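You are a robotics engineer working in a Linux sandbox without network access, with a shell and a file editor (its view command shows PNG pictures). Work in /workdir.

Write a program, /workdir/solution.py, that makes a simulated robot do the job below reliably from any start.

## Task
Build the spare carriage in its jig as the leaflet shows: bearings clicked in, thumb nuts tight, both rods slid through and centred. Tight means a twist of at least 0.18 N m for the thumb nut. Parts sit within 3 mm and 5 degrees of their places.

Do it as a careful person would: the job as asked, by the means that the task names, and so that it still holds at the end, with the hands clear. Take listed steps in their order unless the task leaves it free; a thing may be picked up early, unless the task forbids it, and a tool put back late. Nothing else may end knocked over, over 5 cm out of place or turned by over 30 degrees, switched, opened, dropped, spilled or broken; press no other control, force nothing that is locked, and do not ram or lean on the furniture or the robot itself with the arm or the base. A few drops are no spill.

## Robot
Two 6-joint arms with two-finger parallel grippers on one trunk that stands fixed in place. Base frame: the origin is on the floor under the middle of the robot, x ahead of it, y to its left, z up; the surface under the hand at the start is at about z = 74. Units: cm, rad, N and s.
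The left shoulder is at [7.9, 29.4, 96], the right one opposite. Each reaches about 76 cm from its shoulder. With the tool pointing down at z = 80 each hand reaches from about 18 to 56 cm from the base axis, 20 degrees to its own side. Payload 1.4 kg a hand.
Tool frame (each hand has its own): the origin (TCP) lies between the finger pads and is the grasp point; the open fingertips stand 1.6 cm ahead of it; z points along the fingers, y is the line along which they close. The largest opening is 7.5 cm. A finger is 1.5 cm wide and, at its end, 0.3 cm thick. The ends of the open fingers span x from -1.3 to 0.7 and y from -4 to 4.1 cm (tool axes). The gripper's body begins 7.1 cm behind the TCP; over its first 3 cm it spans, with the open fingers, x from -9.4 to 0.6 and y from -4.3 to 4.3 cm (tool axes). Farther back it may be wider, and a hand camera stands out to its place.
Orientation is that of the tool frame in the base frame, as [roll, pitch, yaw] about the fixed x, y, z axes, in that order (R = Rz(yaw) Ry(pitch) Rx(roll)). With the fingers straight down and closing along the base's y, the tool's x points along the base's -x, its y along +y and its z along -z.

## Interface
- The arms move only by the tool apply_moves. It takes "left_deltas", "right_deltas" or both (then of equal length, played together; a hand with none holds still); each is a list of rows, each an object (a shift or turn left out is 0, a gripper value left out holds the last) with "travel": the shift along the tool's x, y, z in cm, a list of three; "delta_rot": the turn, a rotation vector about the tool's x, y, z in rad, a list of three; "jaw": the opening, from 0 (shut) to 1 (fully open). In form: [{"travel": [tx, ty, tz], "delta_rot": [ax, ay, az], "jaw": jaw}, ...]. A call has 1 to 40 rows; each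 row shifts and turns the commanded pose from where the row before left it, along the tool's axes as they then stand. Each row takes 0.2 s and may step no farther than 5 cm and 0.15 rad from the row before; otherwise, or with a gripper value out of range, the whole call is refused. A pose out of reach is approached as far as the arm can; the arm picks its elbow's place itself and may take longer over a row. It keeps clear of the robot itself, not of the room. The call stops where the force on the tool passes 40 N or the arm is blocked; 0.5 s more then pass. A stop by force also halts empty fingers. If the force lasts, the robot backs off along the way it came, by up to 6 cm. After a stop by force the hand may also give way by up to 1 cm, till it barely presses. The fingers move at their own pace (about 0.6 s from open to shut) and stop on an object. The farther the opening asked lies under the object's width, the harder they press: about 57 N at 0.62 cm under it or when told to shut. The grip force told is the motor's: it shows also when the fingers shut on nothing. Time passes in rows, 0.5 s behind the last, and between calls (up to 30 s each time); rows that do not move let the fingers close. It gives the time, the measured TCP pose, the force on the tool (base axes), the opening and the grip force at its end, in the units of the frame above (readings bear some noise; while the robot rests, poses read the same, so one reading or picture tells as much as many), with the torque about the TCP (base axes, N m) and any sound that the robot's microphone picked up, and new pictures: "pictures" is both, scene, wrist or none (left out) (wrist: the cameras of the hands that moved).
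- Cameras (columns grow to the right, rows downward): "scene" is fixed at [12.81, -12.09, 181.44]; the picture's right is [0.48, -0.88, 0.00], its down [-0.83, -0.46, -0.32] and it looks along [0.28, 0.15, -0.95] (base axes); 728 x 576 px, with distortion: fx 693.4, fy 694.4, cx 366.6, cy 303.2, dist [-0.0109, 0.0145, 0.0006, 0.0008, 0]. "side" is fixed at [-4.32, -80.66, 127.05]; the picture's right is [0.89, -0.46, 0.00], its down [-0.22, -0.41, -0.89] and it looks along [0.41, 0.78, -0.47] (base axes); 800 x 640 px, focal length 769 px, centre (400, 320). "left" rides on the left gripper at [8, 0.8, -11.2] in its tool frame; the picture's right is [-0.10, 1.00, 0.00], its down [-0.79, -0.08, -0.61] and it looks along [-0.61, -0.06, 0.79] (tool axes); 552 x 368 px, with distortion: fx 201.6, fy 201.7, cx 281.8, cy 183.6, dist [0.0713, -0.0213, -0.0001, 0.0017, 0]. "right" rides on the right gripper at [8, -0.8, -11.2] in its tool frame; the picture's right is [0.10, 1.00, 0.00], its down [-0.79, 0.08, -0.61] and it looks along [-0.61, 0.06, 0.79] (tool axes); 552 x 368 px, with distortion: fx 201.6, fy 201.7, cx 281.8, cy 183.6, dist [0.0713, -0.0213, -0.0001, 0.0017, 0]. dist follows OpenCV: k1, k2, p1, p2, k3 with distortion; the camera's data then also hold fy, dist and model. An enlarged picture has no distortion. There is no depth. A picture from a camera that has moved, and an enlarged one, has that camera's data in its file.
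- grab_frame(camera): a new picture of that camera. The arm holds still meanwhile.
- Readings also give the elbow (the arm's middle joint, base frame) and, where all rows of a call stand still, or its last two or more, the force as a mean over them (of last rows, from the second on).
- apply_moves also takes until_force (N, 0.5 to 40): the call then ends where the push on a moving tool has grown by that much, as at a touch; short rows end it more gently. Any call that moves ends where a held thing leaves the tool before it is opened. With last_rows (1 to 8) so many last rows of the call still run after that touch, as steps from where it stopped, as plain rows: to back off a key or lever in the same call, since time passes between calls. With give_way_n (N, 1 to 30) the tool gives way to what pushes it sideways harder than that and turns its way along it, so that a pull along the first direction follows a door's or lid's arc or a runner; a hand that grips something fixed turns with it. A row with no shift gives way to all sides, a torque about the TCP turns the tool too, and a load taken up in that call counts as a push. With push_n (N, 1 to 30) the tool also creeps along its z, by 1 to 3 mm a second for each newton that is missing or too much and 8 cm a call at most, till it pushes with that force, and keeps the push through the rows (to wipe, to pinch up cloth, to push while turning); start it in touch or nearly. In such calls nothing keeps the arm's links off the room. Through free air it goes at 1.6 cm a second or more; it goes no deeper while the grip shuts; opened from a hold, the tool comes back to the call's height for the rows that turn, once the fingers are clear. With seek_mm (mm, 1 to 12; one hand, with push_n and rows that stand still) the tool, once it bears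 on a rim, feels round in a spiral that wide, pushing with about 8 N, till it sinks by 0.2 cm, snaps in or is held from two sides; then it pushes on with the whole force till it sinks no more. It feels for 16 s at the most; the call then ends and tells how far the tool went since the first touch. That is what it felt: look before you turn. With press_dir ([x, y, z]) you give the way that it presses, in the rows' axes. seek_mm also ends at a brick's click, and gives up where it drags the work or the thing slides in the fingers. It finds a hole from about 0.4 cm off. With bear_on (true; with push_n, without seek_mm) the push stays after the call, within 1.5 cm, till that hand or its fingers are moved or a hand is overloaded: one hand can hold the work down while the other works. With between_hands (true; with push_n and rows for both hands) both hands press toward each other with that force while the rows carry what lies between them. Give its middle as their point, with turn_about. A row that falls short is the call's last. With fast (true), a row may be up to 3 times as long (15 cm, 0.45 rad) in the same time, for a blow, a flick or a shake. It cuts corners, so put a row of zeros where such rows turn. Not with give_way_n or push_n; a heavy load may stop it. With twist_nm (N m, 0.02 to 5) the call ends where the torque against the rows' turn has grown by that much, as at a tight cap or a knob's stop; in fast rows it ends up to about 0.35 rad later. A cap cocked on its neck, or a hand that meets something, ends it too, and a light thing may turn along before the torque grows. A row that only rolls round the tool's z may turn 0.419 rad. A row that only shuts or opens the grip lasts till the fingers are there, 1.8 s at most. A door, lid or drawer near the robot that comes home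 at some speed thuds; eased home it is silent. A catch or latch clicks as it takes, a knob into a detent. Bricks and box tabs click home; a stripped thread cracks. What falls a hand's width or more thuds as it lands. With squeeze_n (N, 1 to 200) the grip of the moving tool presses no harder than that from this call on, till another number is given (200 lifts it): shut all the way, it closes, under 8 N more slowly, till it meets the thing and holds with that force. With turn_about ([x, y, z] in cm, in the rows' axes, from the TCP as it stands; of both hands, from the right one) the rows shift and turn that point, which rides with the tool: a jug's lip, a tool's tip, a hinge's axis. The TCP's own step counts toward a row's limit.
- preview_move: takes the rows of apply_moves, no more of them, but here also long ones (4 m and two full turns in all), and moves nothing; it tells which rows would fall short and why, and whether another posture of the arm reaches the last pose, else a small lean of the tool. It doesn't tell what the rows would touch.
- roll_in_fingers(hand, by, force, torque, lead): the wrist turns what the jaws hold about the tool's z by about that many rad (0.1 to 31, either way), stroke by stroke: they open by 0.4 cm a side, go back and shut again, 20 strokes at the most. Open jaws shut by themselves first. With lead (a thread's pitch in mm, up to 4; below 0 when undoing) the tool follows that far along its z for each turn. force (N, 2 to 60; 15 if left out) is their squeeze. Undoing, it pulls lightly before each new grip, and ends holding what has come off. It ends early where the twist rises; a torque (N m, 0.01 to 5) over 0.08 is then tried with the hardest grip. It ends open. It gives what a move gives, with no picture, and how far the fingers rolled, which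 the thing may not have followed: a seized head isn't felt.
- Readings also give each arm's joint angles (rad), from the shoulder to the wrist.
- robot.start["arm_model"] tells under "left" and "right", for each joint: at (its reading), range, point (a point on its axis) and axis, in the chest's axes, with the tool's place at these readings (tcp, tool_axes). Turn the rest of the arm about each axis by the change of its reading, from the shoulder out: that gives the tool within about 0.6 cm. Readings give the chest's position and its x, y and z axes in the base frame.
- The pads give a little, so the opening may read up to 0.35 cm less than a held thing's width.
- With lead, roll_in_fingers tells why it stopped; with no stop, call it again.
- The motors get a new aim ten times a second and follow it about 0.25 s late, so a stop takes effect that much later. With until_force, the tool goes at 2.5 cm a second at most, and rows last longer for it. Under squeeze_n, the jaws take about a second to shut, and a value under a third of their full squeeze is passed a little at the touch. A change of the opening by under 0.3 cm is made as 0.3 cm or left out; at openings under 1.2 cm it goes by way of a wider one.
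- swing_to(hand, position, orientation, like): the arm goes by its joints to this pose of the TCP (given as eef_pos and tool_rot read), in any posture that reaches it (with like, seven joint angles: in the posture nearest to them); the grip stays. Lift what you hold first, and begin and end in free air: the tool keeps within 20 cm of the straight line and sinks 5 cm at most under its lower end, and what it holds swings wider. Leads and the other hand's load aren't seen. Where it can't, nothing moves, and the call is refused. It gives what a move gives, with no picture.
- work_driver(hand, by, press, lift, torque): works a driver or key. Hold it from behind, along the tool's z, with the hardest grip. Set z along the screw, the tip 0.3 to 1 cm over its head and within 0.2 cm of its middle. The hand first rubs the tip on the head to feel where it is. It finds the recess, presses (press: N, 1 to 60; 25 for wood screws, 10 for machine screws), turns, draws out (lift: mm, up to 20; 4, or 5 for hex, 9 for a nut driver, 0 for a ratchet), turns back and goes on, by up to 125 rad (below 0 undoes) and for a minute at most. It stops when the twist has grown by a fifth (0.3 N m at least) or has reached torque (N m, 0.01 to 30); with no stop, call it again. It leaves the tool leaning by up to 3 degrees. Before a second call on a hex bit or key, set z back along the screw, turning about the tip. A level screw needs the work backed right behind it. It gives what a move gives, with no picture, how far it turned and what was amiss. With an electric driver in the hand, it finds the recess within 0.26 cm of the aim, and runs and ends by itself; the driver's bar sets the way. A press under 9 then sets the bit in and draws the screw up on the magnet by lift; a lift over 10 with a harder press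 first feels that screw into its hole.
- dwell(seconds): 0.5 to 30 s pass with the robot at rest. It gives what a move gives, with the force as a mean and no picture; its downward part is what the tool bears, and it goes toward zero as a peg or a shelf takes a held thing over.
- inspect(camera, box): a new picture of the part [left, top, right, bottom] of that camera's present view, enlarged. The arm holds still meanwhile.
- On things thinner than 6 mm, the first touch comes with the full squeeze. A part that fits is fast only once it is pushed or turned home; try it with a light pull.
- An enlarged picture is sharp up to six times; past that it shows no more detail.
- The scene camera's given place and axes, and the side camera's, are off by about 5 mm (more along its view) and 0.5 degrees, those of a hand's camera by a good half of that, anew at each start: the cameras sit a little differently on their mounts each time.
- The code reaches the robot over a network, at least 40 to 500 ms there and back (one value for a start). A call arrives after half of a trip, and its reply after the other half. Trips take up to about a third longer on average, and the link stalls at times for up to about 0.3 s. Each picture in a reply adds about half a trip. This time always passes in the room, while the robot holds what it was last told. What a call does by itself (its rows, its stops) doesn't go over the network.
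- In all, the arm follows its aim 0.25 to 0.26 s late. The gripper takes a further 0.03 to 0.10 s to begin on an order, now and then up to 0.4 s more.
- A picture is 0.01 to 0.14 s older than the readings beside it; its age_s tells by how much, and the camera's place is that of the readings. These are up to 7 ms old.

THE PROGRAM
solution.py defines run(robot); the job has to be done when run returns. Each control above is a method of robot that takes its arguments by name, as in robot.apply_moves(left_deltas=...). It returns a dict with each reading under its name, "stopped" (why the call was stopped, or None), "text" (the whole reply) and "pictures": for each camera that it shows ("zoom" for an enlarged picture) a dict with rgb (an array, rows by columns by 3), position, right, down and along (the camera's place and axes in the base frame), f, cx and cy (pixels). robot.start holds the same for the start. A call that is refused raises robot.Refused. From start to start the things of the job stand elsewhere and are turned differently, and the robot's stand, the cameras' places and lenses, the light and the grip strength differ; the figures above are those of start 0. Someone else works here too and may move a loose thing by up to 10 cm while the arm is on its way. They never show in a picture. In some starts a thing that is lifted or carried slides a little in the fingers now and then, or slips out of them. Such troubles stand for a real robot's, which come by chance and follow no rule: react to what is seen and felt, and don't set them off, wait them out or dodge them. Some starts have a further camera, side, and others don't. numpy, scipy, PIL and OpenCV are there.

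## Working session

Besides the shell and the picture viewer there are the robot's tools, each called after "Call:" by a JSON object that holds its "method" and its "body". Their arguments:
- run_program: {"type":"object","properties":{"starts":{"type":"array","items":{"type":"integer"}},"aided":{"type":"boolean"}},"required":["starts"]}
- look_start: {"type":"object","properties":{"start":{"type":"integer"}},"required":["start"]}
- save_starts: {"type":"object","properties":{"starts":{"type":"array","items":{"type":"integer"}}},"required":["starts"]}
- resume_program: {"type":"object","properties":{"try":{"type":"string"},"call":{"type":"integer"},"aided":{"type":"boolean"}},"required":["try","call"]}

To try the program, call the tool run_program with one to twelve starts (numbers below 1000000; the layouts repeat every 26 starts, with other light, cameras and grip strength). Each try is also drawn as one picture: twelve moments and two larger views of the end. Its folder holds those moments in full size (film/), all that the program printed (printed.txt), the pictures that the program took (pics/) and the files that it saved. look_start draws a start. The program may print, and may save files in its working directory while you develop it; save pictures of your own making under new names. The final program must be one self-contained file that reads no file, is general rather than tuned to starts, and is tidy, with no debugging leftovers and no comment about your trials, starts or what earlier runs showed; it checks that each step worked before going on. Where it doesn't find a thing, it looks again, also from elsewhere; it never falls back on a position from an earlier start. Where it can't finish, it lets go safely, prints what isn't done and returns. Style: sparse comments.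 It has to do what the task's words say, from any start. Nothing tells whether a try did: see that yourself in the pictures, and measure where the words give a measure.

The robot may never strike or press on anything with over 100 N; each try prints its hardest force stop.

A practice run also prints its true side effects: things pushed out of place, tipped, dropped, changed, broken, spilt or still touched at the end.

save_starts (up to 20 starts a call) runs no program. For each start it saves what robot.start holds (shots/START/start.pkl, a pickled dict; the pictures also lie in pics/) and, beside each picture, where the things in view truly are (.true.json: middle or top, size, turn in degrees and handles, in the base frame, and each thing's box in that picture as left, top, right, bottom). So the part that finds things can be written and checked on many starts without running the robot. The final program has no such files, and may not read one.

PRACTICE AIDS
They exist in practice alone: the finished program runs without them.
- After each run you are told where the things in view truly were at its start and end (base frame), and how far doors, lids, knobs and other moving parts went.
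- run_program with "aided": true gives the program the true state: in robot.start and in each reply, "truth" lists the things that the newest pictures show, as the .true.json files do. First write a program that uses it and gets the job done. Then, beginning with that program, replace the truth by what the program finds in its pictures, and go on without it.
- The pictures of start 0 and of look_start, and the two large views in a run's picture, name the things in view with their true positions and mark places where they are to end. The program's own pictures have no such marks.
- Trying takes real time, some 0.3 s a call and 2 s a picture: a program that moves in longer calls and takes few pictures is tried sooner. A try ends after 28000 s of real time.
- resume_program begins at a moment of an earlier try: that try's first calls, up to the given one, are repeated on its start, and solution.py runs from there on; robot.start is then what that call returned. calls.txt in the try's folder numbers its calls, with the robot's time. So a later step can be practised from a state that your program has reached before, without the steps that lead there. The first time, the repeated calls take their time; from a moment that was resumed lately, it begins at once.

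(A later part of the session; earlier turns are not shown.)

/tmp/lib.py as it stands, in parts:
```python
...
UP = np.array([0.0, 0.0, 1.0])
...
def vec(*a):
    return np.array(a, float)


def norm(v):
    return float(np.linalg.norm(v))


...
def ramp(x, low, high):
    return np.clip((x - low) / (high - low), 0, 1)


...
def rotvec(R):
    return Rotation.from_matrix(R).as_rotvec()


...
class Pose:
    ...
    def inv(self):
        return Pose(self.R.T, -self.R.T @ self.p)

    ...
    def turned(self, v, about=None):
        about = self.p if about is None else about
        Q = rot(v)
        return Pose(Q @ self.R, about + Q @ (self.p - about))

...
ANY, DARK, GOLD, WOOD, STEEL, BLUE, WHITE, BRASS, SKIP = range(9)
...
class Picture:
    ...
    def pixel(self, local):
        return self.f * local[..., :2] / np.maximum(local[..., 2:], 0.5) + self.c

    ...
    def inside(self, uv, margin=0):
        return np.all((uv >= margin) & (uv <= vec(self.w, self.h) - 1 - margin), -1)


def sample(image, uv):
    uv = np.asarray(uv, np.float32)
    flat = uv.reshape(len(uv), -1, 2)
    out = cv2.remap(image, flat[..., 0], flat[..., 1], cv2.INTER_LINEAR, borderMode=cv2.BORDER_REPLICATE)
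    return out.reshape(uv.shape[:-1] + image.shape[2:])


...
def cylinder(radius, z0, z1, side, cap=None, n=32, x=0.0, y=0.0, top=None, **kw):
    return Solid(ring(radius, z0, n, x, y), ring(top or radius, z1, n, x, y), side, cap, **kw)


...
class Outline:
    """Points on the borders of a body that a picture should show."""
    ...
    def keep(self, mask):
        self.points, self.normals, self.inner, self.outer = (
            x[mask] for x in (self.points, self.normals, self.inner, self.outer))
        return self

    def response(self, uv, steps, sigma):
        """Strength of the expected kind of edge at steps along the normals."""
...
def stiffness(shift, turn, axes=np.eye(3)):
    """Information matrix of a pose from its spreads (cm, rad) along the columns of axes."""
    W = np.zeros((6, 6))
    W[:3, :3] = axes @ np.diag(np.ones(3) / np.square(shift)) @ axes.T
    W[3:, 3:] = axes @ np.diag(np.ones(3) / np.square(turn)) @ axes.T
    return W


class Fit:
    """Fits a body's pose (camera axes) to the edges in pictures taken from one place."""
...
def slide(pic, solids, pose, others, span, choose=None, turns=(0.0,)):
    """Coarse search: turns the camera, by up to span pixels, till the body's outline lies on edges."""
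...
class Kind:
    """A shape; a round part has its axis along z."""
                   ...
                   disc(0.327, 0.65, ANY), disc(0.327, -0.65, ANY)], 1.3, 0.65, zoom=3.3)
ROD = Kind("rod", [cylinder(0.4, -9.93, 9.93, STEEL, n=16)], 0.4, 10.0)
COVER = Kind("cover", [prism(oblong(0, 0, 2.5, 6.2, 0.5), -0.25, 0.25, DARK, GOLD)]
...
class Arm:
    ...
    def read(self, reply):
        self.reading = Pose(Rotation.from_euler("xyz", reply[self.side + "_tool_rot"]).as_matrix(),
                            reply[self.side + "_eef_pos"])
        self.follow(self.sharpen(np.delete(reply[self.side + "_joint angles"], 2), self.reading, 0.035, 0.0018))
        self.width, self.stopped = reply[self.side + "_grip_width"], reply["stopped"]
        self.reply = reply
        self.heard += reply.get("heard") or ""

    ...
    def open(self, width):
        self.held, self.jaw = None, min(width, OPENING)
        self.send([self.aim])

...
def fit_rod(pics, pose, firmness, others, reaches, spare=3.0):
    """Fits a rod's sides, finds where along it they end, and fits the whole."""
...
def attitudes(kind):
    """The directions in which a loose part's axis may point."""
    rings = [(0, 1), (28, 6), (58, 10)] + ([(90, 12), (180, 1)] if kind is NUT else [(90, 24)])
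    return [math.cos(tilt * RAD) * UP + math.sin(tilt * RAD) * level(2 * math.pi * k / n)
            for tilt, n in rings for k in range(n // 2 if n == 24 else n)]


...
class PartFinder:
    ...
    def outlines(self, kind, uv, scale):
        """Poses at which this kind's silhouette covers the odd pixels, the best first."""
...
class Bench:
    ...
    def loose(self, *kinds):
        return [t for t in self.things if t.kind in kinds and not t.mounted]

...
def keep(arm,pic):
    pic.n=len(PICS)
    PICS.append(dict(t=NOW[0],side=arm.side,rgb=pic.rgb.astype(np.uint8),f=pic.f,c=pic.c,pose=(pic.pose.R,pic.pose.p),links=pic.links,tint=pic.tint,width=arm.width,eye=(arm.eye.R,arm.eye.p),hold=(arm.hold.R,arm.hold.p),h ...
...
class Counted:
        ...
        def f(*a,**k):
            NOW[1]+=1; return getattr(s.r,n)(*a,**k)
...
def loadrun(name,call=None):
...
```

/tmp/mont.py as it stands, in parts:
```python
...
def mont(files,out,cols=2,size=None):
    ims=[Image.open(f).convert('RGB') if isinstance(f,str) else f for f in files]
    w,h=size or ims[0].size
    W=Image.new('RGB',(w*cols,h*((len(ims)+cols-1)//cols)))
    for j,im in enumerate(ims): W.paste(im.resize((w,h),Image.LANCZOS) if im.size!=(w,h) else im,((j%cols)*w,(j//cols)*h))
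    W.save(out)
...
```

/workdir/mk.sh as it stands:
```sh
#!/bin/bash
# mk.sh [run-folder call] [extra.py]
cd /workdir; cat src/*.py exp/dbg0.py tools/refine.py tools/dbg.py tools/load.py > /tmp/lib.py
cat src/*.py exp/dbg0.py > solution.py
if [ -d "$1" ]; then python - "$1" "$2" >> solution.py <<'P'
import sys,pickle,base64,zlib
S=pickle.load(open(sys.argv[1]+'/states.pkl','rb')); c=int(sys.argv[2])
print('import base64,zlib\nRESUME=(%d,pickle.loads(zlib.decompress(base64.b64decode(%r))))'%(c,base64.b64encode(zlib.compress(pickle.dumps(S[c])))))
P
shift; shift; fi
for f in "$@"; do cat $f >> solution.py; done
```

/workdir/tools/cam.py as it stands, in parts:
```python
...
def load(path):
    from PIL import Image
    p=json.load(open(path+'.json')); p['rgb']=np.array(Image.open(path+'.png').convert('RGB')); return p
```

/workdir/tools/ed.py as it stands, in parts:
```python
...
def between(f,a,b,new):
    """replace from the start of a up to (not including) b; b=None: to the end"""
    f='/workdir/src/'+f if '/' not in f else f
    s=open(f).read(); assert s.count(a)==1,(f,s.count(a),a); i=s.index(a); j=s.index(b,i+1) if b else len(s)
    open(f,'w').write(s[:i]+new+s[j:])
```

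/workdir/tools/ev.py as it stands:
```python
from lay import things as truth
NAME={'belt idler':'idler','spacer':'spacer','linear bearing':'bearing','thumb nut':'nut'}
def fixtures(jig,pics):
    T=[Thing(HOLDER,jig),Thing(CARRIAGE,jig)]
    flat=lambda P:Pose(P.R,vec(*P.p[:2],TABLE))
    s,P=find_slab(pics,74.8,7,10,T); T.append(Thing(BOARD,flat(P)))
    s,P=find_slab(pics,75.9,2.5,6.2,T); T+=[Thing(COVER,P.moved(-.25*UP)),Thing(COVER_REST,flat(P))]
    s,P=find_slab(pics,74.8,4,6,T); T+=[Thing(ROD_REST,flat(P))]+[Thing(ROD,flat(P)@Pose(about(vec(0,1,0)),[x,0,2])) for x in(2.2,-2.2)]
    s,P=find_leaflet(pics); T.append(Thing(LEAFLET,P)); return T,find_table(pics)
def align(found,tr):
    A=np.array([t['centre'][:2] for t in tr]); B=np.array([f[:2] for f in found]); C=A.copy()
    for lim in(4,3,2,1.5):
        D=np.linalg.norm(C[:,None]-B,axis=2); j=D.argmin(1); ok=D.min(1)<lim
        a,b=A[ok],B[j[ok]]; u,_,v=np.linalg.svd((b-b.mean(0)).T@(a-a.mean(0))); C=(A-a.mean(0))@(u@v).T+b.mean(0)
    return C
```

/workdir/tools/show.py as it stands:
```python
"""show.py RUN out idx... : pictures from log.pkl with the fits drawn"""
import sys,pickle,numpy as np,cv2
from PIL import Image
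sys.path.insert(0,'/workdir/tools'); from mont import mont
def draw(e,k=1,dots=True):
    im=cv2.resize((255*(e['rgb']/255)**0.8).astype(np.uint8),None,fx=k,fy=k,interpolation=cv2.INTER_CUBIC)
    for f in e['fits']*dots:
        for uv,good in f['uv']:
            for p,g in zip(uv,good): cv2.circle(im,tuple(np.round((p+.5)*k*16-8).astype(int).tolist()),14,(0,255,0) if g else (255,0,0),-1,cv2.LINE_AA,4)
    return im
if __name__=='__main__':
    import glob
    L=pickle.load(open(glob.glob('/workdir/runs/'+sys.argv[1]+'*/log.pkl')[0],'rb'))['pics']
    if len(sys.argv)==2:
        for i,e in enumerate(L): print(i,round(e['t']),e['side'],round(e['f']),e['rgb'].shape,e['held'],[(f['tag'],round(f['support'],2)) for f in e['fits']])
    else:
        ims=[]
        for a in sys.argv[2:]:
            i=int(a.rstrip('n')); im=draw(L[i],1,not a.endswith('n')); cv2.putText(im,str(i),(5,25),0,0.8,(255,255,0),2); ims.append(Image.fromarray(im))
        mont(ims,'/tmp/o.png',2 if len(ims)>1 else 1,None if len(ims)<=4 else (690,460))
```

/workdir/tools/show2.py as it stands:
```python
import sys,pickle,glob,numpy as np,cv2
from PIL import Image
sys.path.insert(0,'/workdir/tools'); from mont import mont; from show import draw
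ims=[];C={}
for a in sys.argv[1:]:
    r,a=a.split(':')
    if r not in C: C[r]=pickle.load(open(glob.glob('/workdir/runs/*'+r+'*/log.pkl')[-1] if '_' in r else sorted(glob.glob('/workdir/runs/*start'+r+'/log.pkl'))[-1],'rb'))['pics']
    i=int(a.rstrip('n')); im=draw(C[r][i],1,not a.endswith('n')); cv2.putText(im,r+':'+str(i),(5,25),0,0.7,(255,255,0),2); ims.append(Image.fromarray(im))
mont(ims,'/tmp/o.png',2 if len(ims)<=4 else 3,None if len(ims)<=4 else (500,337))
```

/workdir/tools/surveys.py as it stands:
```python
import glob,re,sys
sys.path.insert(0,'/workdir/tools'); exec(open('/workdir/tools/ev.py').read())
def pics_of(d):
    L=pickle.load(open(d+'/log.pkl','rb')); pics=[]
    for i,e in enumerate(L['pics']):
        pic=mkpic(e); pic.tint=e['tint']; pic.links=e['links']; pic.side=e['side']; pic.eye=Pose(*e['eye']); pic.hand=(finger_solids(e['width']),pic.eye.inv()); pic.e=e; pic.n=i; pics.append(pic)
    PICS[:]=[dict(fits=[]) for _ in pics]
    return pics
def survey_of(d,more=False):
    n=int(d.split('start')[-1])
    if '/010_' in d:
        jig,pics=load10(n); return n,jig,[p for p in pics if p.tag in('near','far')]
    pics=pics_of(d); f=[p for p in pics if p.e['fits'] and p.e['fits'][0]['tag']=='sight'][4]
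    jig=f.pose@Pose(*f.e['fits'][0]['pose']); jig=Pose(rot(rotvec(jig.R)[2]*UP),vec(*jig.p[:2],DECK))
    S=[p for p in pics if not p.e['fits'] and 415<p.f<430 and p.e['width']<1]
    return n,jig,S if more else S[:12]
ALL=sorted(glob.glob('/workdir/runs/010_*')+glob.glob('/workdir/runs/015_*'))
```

View /tmp/o.png

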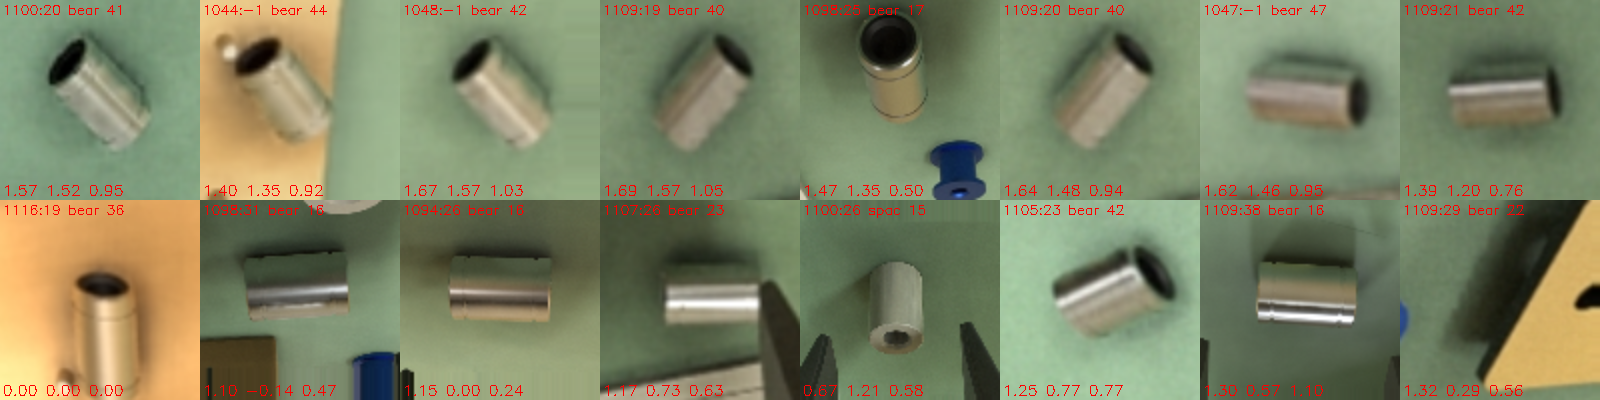

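```bash
cd /workdir && rm /tmp/grey.pkl && cat > /tmp/e.py <<'E'
import sys; sys.path.insert(0,'/workdir/tools'); from ed import *
between('e_find.py','def fit_rod(','def attitudes(','''def fit_kind(pics, kind, pose, firmness, others, reaches):
    """Fits a thing; for a rod, first its sides alone, to find where along it they end."""
    if kind is ROD:
        sides = Fit(pics, [cylinder(0.4, -13, 13, STEEL, n=16)], pose, firmness, others, reaches)
        if sides.count:
            along = np.concatenate([o.points[:, 2] for o in sides.outlines])
            shift = max(np.arange(-60, 61) * 0.05, key=lambda s: np.sum((sides.good - 0.3)[np.abs(along - s) < 10]) - abs(s))
            pose, reaches = sides.pose @ Pose(p=shift * UP), reaches[1:]
    return Fit(pics, kind.solids, pose, firmness, others, reaches)


''')
E
python /tmp/e.py; ./mk.sh; cat > /tmp/t.py <<'E'
exec(open('/tmp/lib.py').read()); exec(open('tools/surveys.py').read())
from PIL import Image; from mont import mont
ims=[]
for n in(1094,1095,1098,1107,1109):
    job,pics,L=loadrun('015_start%d'%n)
    S=pickle.load(open('runs/015_start%d/states.pkl'%n,'rb')); t0=[s['t'] for s in S.values() if s['tag']=='rod'][0]
    M=[p for p in pics if p.e['t']>=t0 and any(f['tag']=='measure' for f in p.e['fits'])]
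    for pic in (M[:2]+M[-1:] if len(M)>2 else M):
        old=pic.pose@Pose(*pic.e['fits'][0]['pose']); rod=min(job.loose(ROD),key=lambda t:norm(t.pose.p-old.p)); out=[]
        for dy,dx,da in((0,0,0),(1.5,.5,.04),(-1.5,-.5,-.04)):
            pose=pic.pose.inv()@(rod.pose@Pose(p=[dx,0,dy])).turned(da*UP); scale=pic.f/norm(pose.p); others=[pic.hand]
            firm=stiffness(vec(.6,.6,.2),vec(.01,.01,.05),pic.pose.R.T); reaches=(max(.2*scale,6),max(.08*scale,4),3,2.5)
            st=pose,slide(pic,ROD.solids,pose,others,int(1.2*scale),turns=np.arange(-5,6)*.02)
            fit=max((fit_kind([pic],ROD,s,firm,others,reaches) for s in st),key=lambda f:f.support); W=pic.pose@fit.pose
            out.append('%.2f %s %.1f'%(fit.support,rod.pose.inv()(W.p),math.degrees(rotvec(W.R@rod.pose.R.T)[2])))
            if dy==0:
                im=pic.rgb.astype(np.uint8).copy()
                for uv,g in zip(pic.pixel(fit.pose(fit.outlines[0].points)),fit.good): cv2.circle(im,tuple(map(int,np.round(uv))),1,(0,255,0) if g else (255,0,0),-1)
                ims.append(Image.fromarray(im))
        print(n,pic.n,'old %.2f'%pic.e['fits'][0]['support'],' | '.join(out))
mont(ims[:12],'/tmp/o.png',3)
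E
python /tmp/t.py
```

```text
1094 42 old 0.44 0.76 [ 0.43  0.34 -1.89] -0.8 | 0.74 [ 0.43  0.29 -1.7 ] -0.8 | 0.76 [ 0.43  0.35 -1.99] -0.8
1094 44 old 0.42 0.81 [ 0.48  0.11 -1.24] -0.7 | 0.76 [ 0.5   0.21 -1.09] -0.6 | 0.77 [ 0.48  0.12 -1.25] -0.7
1094 51 old 0.61 0.76 [ 0.42 -0.24 -1.43] -0.8 | 0.76 [ 0.42 -0.17 -1.41] -0.8 | 0.78 [ 0.42 -0.19 -1.43] -0.8
1095 47 old 0.86 0.84 [ 0.08  0.15 -0.1 ] 1.2 | 0.82 [0.06 0.31 0.78] 1.2 | 0.85 [ 0.08  0.13 -0.09] 1.2
1095 48 old 0.73 0.85 [-0.04  0.12  0.41] 1.3 | 0.83 [-0.06  0.18  0.77] 1.4 | 0.59 [-0.61 -0.9  -0.5 ] 0.6
1098 51 old 0.91 0.92 [0.18 0.3  0.21] -0.0 | 0.92 [0.18 0.39 0.91] -0.1 | 0.94 [0.18 0.27 0.14] -0.0
1098 52 old 0.84 0.85 [0.18 0.25 0.9 ] -0.0 | 0.71 [0.21 0.67 3.07] 0.9 | 0.41 [-0.1  -0.08  1.25] -2.9
1107 46 old 0.41 0.67 [ 0.36  0.32 -1.74] -2.1 | 0.93 [ 0.3   0.02 -0.92] -1.5 | 0.67 [ 0.36  0.39 -1.98] -2.1
1107 48 old 0.49 0.62 [ 0.36  0.3  -2.07] -2.1 | 0.63 [ 0.37  0.26 -1.69] -2.1 | 0.64 [ 0.36  0.3  -2.  ] -2.1
1107 64 old 0.44 0.63 [ 0.36  0.56 -2.83] -2.0 | 0.62 [ 0.39  0.38 -1.64] -2.0 | 0.61 [ 0.38  0.48 -2.12] -2.0
1109 52 old 0.73 0.63 [-0.19  0.45 -1.41] -1.7 | 0.63 [-0.19  0.55 -1.1 ] -1.8 | 0.58 [-0.23  0.57 -2.44] -1.8
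1109 53 old 0.73 0.84 [-0.28  0.01 -0.71] -0.8 | 0.85 [-0.28  0.01 -0.86] -0.8 | 0.90 [-0.3   0.13 -1.63] -0.9
```

View /tmp/o.png

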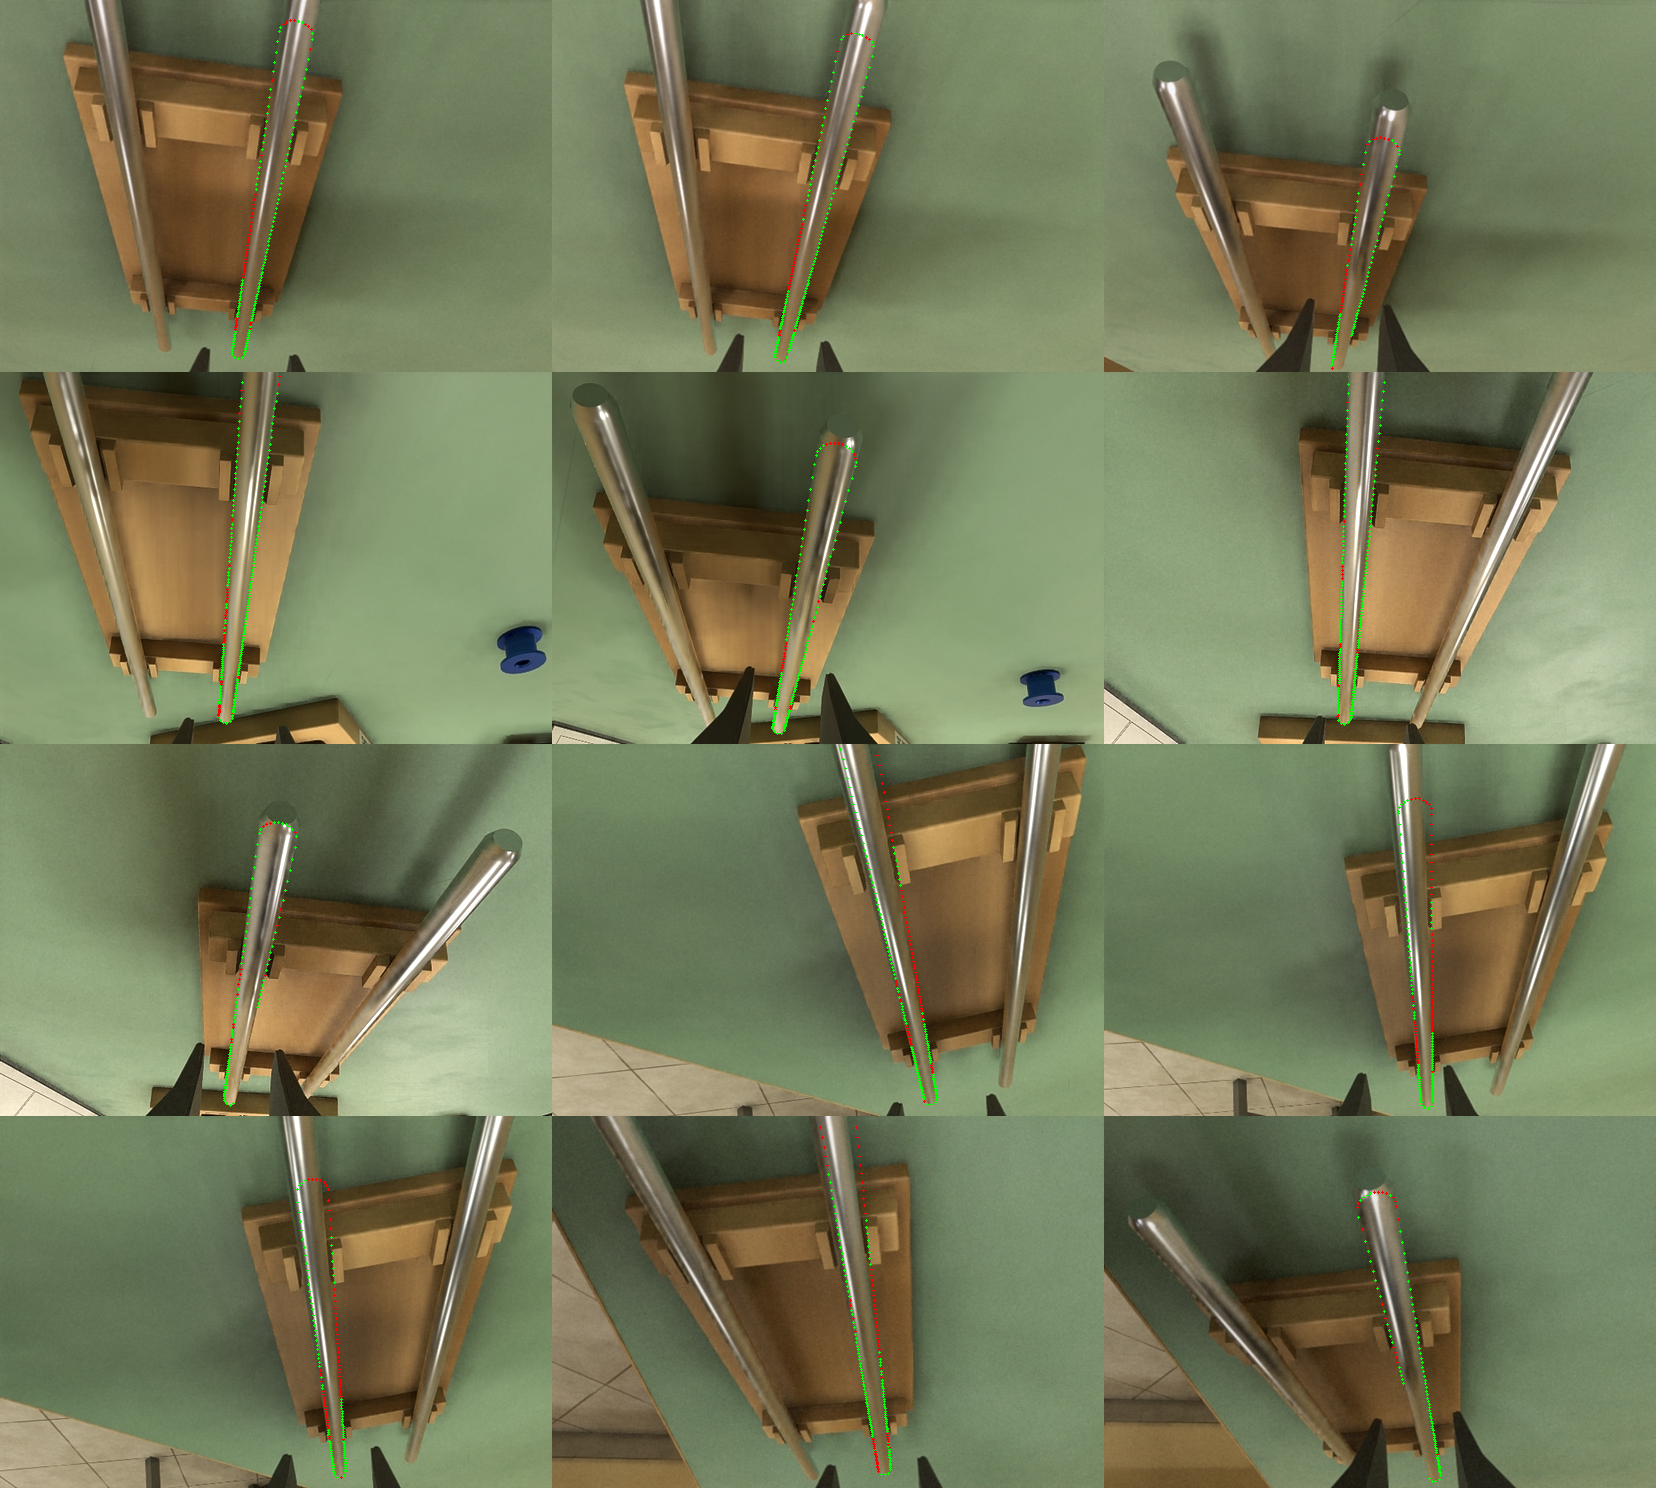

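```bash
cd /workdir && for n in 1094 1095 1098 1109; do python tools/show.py 015_start$n | grep " rod " | tr '\n' ';' | cut -c1-900; echo; done; python tools/show2.py 1094:52 1094:54 1094:56 1095:49 1095:51 1095:53 1098:53 1098:55 1098:57
```

```text
52 201 right 443 (372, 552, 3) rod [('held', 0.73)];53 213 right 839 (372, 552, 3) rod [('sight', 0.74)];54 217 right 1213 (372, 552, 3) rod [('held', 0.84), ('reg', 0.9)];55 217 right 1120 (372, 552, 3) rod [('reg', 0.9)];56 217 right 604 (372, 552, 3) rod [('held', 0.84)];57 221 right 1214 (372, 552, 3) rod [('held', 0.77), ('reg', 0.8)];58 221 right 1110 (372, 552, 3) rod [('reg', 0.8)];59 221 right 589 (372, 552, 3) rod [('held', 0.77)];60 232 right 1214 (372, 552, 3) rod [];

49 293 right 398 (372, 552, 3) rod [('held', 0.67)];50 297 right 821 (372, 552, 3) rod [('sight', 0.72)];51 302 right 1214 (372, 552, 3) rod [('held', 0.91), ('reg', 0.91)];52 302 right 1091 (372, 552, 3) rod [('reg', 0.91)];53 302 right 543 (372, 552, 3) rod [('held', 0.91)];54 308 right 1214 (372, 552, 3) rod [('held', 0.92), ('reg', 0.86)];55 308 right 1077 (372, 552, 3) rod [('reg', 0.86)];56 308 right 592 (372, 552, 3) rod [('held', 0.92)];57 322 right 1214 (372, 552, 3) rod [];58 333 right 1214 (372, 552, 3) rod [];

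53 256 right 410 (372, 552, 3) rod [('held', 0.86)];54 258 right 827 (372, 552, 3) rod [('sight', 0.75)];55 263 right 1214 (372, 552, 3) rod [('held', 0.91), ('reg', 0.88)];56 263 right 1109 (372, 552, 3) rod [('reg', 0.88)];57 263 right 569 (372, 552, 3) rod [('held', 0.91)];58 268 right 1214 (372, 552, 3) rod [('held', 0.91), ('reg', 0.81)];59 268 right 1089 (372, 552, 3) rod [('reg', 0.81)];60 268 right 572 (372, 552, 3) rod [('held', 0.91)];61 280 right 1213 (372, 552, 3) rod [];

54 295 left 396 (372, 552, 3) rod [('held', 0.66)];55 301 left 837 (372, 552, 3) rod [('sight', 0.87)];56 305 left 1214 (372, 552, 3) rod [('held', 0.77), ('reg', 0.75)];57 305 left 1108 (372, 552, 3) rod [('reg', 0.75)];58 305 left 484 (372, 552, 3) rod [('held', 0.77)];59 310 left 1215 (372, 552, 3) rod [('held', 0.82), ('reg', 0.77)];60 310 left 1098 (372, 552, 3) rod [('reg', 0.77)];61 310 left 532 (372, 552, 3) rod [('held', 0.82)];62 320 left 1215 (372, 552, 3) rod [];
```

View /tmp/o.png

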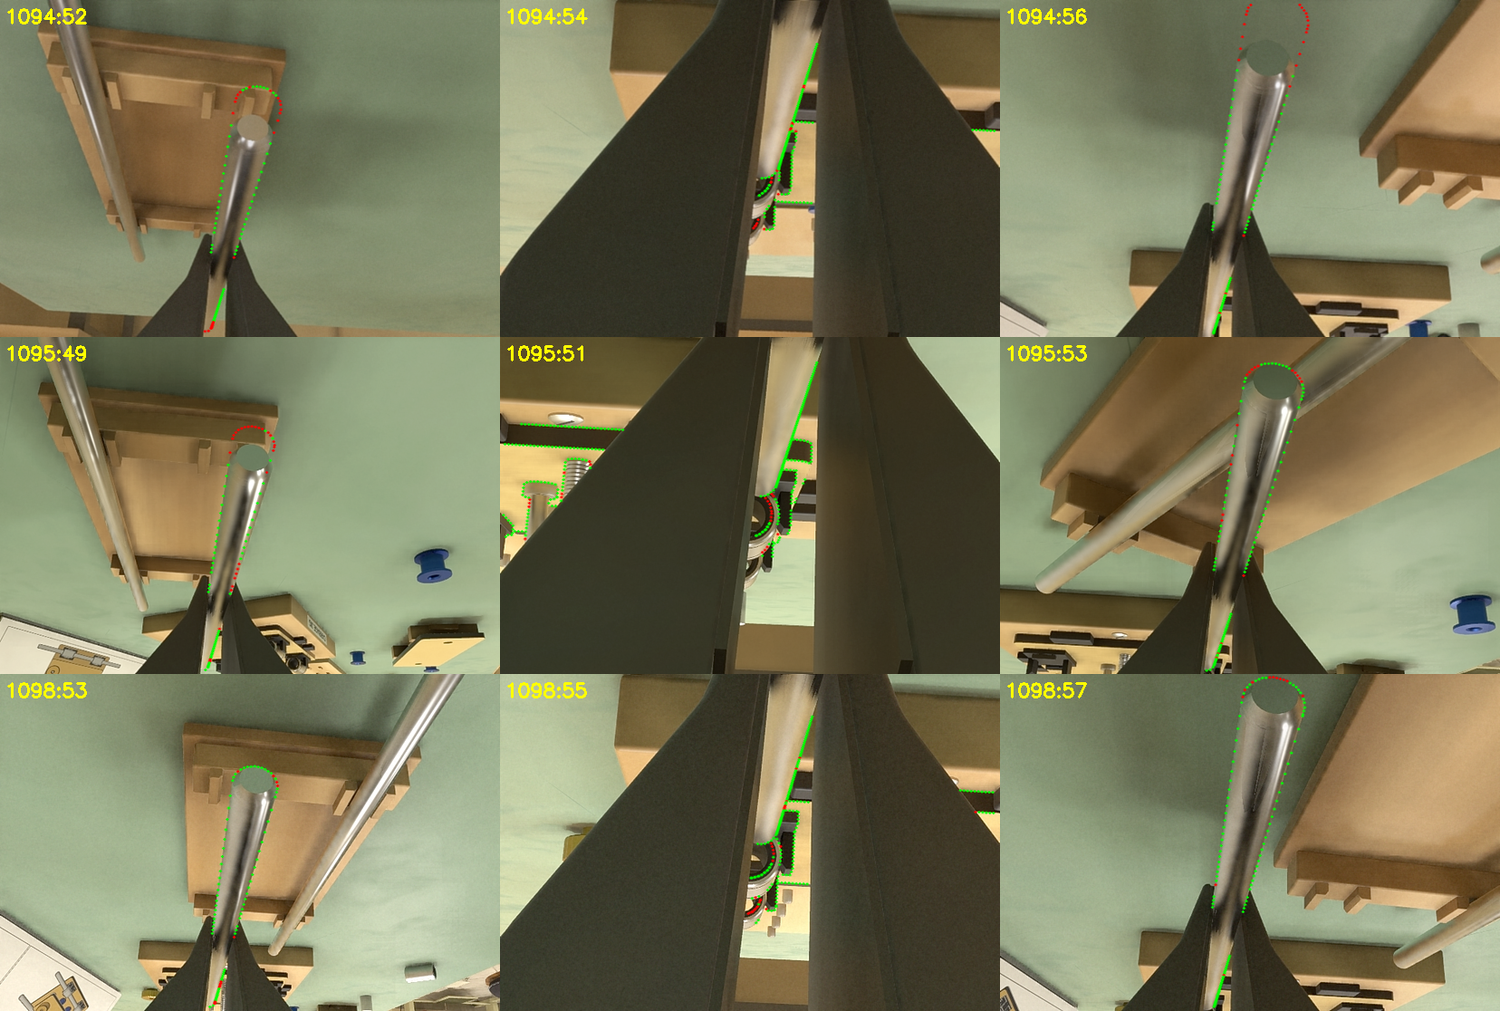

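```bash
cd /workdir && cat > /tmp/e.py <<'E'
import sys; sys.path.insert(0,'/workdir/tools'); from ed import *
sub('c_models.py','''ROD = Kind("rod", [cylinder(0.4, -9.93, 9.93, STEEL, n=16)], 0.4, 10.0)''','''ROD = Kind("rod", [cylinder(0.4, -9.9, 9.9, STEEL, n=16)]
           + [cylinder(0.4, 9.9 * s, 10 * s, STEEL, WHITE, n=16, top=0.31) for s in (1, -1)], 0.4, 10.0)''')
between('e_find.py','def fit_kind(','def attitudes(','''def rod_shift(pics, pose, others, span):
    """How far a rod has to be shifted along its axis for its ends and sides to lie on edges."""
    shifts = np.arange(-span, span + 0.01, 0.04)
    score, steps = -np.abs(shifts), vec(-1, 0, 1)
    strength = lambda o, uv, steps: ramp(o.response(uv, steps, 1.0).max(1), 4, 20) - 0.4 * o.pic.inside(uv, 3)
    for pic in pics:
        sides = Outline(pic, [cylinder(0.4, -10 - span, 10 + span, STEEL, n=16)], pose, others)
        sides.keep(np.abs(sides.points[:, 2]) < 9.99 + span)
        ends = Outline(pic, ROD.solids, pose, others, 2.0, margin=-100)
        ends.keep(np.abs(ends.points[:, 2]) > 9.99)
        if len(sides.points):
            score += (np.abs(sides.points[:, 2] - shifts[:, None]) < 10) @ strength(sides, pic.pixel(pose(sides.points)), 2 * steps)
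        if len(ends.points):
            score += [strength(ends, pic.pixel(pose(ends.points + s * UP)), steps).sum() for s in shifts]
    rod_shift.score = shifts, score  #DBG
    return shifts[score.argmax()]


def fit_kind(pics, kind, pose, firmness, others, reaches):
    fit = Fit(pics, kind.solids, pose, firmness, others, reaches)
    if kind is ROD:
        pose = fit.pose @ Pose(p=rod_shift(pics, fit.pose, others, 2.0) * UP)
        fit = Fit(pics, kind.solids, pose, firmness, others, reaches[1:])
    return fit


''')
E
python /tmp/e.py; ./mk.sh; cat > /tmp/t.py <<'E'
exec(open('/tmp/lib.py').read()); exec(open('tools/surveys.py').read())
from PIL import Image; from mont import mont
ims=[]
for n,groups in((1094,[(52,),(54,56),(57,59)]),(1095,[(49,),(51,53),(54,56)]),(1098,[(53,),(55,57),(58,60)]),(1109,[(54,),(56,58),(59,61)])):
    A=pics_of('/workdir/runs/015_start%d'%n)
    for g in groups:
        pics=[A[i] for i in g]; tool=pics[0].eye.inv(); hold=Pose(*pics[0].e['hold']); out=[]
        for dz in(0,1,-1):
            firm,scale=stiffness(vec(.2,.05,.2),vec(.03,.04,.03),tool.R),pics[0].f/14
            fit=fit_kind(pics,ROD,tool@hold@Pose(p=dz*UP),firm,[pics[0].hand],(max(.15*scale,6),max(.06*scale,4),3,2.5)); H=pics[0].eye@fit.pose
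            sh,sc=rod_shift.score; k=sc.argmax(); out.append('%.2f %s m%.0f'%(fit.support,H([0,0,10]),sc[k]-sc[np.abs(sh-sh[k])>.4].max()))
            if dz==0:
                o=fit.outlines[-1]; im=o.pic.rgb.astype(np.uint8).copy()
                for uv,gd in zip(o.pic.pixel(fit.pose(o.points)),fit.good[-len(o.points):]): cv2.circle(im,tuple(map(int,np.round(uv))),1,(0,255,0) if gd else (255,0,0),-1)
                ims.append(Image.fromarray(im))
        print(n,g,hold([0,0,10]),' | '.join(out))
mont(ims[:12],'/tmp/o.png',3)
E
python /tmp/t.py
```

```text
1094 (52,) [-9.87  0.    7.68] 0.85 [-10.66  -0.11   7.66] m11 | 0.86 [-10.66  -0.1    7.67] m13 | 0.85 [-10.67  -0.11   7.66] m11
1094 (54, 56) [-9.83 -0.02  7.53] 0.85 [-10.44   0.04   7.89] m7 | 0.82 [-10.43   0.04   7.89] m2 | 0.82 [-10.66  -0.03   7.68] m29
1094 (57, 59) [-9.92  0.02  7.4 ] 0.81 [-11.18   0.     8.2 ] m1 | 0.81 [-10.44   0.05   7.9 ] m2 | 0.78 [-10.65  -0.03   7.67] m22
1095 (49,) [-9.96 -0.    7.51] 0.79 [-10.07   0.05   7.5 ] m11 | 0.72 [-10.36   0.08   7.82] m2 | 0.84 [-10.39  -0.05   7.26] m17
1095 (51, 53) [-10.27   0.06   7.59] 0.88 [-10.3    0.06   7.69] m14 | 0.87 [-10.24   0.05   7.63] m8 | 0.87 [-10.21   0.05   7.59] m24
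1095 (54, 56) [-10.21   0.06   7.63] 0.90 [-10.14   0.04   7.53] m18 | 0.88 [-10.13   0.04   7.52] m4 | 0.84 [-10.23   0.     7.4 ] m35
1098 (53,) [-9.81 -0.    7.77] 0.89 [-9.97 -0.02  7.41] m15 | 0.85 [-9.8   0.02  7.52] m9 | 0.88 [-10.12  -0.06   7.18] m20
1098 (55, 57) [-9.82  0.03  7.6 ] 0.84 [-9.8  -0.01  7.49] m1 | 0.83 [-9.79 -0.01  7.48] m0 | 0.80 [-10.02  -0.08   7.3 ] m8
1098 (58, 60) [-9.88 -0.    7.6 ] 0.84 [-10.25  -0.     7.94] m0 | 0.84 [-10.75   0.03   8.44] m1 | 0.81 [-10.05  -0.08   7.34] m8
1109 (54,) [-9.78  0.    7.75] 0.91 [-10.65   0.06   7.64] m9 | 0.87 [-10.7    0.09   7.53] m8 | 0.65 [-11.12   0.09   7.53] m11
1109 (56, 58) [-10.21   0.05   7.2 ] 0.87 [-10.59  -0.01   7.81] m17 | 0.67 [-12.     0.17   8.03] m4 | 0.78 [-10.93   0.1    7.56] m36
1109 (59, 61) [-10.1    0.02   7.34] 0.86 [-10.56  -0.02   7.8 ] m19 | 0.82 [-10.69   0.03   7.65] m20 | 0.80 [-10.85   0.1    7.46] m37
```

View /tmp/o.png

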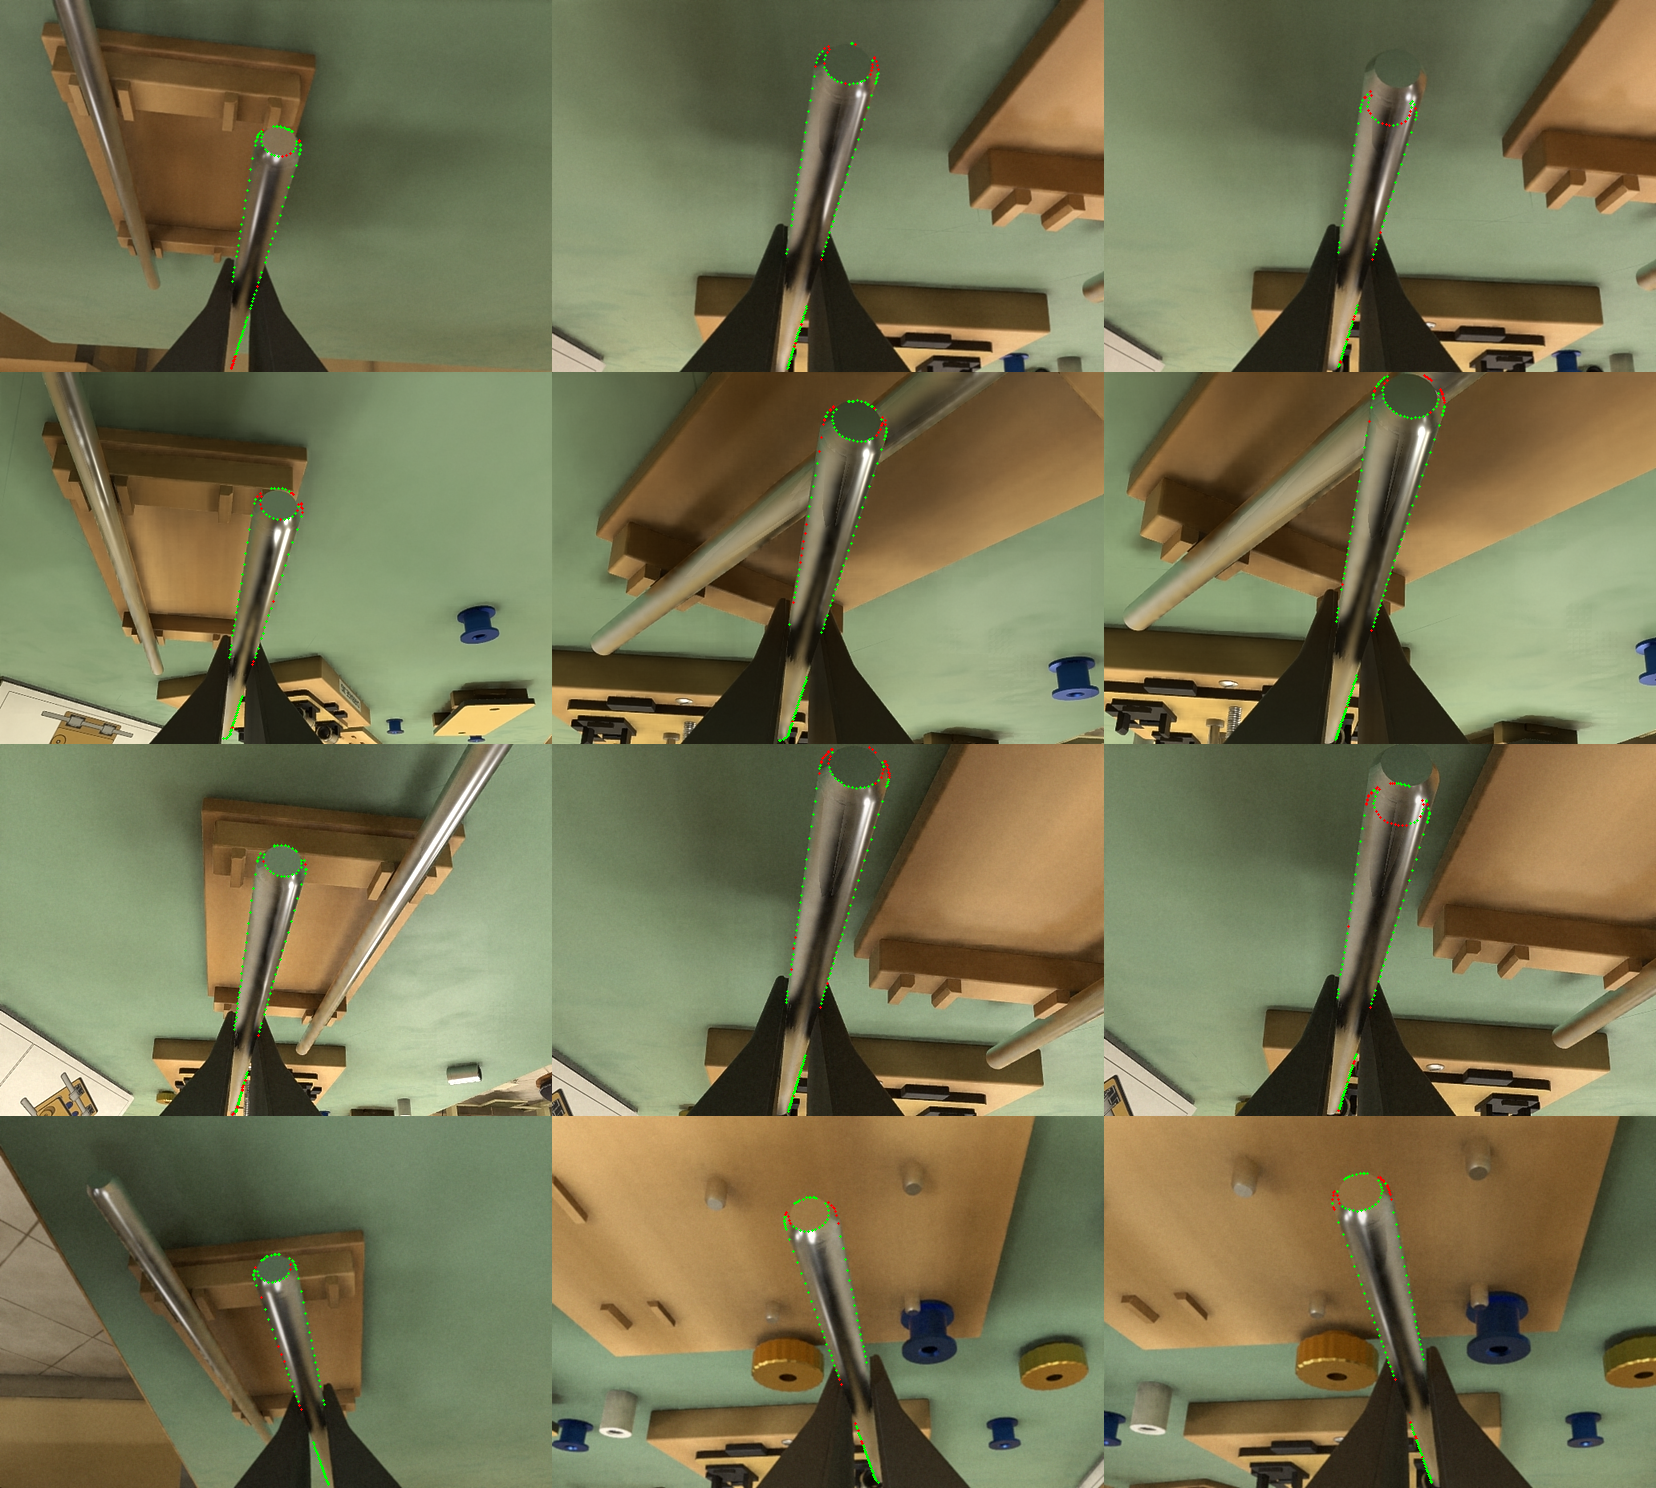

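```bash
cd /workdir && cat > /tmp/t.py <<'E'
exec(open('/tmp/lib.py').read()); exec(open('tools/surveys.py').read())
from PIL import Image; from mont import mont
ims=[]
for n,g,tip in((1094,(53,54,57,60),(-10.6,0,7.7)),(1095,(50,51,54,57),(-10.2,0.05,7.6)),(1098,(54,55,58,61),(-9.9,0,7.5)),(1109,(55,56,59,62),(-10.6,0,7.7))):
    A=pics_of('/workdir/runs/015_start%d'%n)
    for i in g:
        pic=A[i]; uv=pic.pixel(pic.eye.inv()(vec(*tip))); a=uv+np.stack(np.meshgrid(*[np.arange(-180,180)/3*pic.f/1214]*2),-1)
        im=(255*(sample(pic.rgb,a)/255)**.7).astype(np.uint8); cv2.putText(im,'%d:%d'%(n,i),(5,20),0,.6,(255,255,0),2); ims.append(Image.fromarray(im))
mont(ims,'/tmp/o.png',4)
E
python /tmp/t.py
```

```text
(no output)
```

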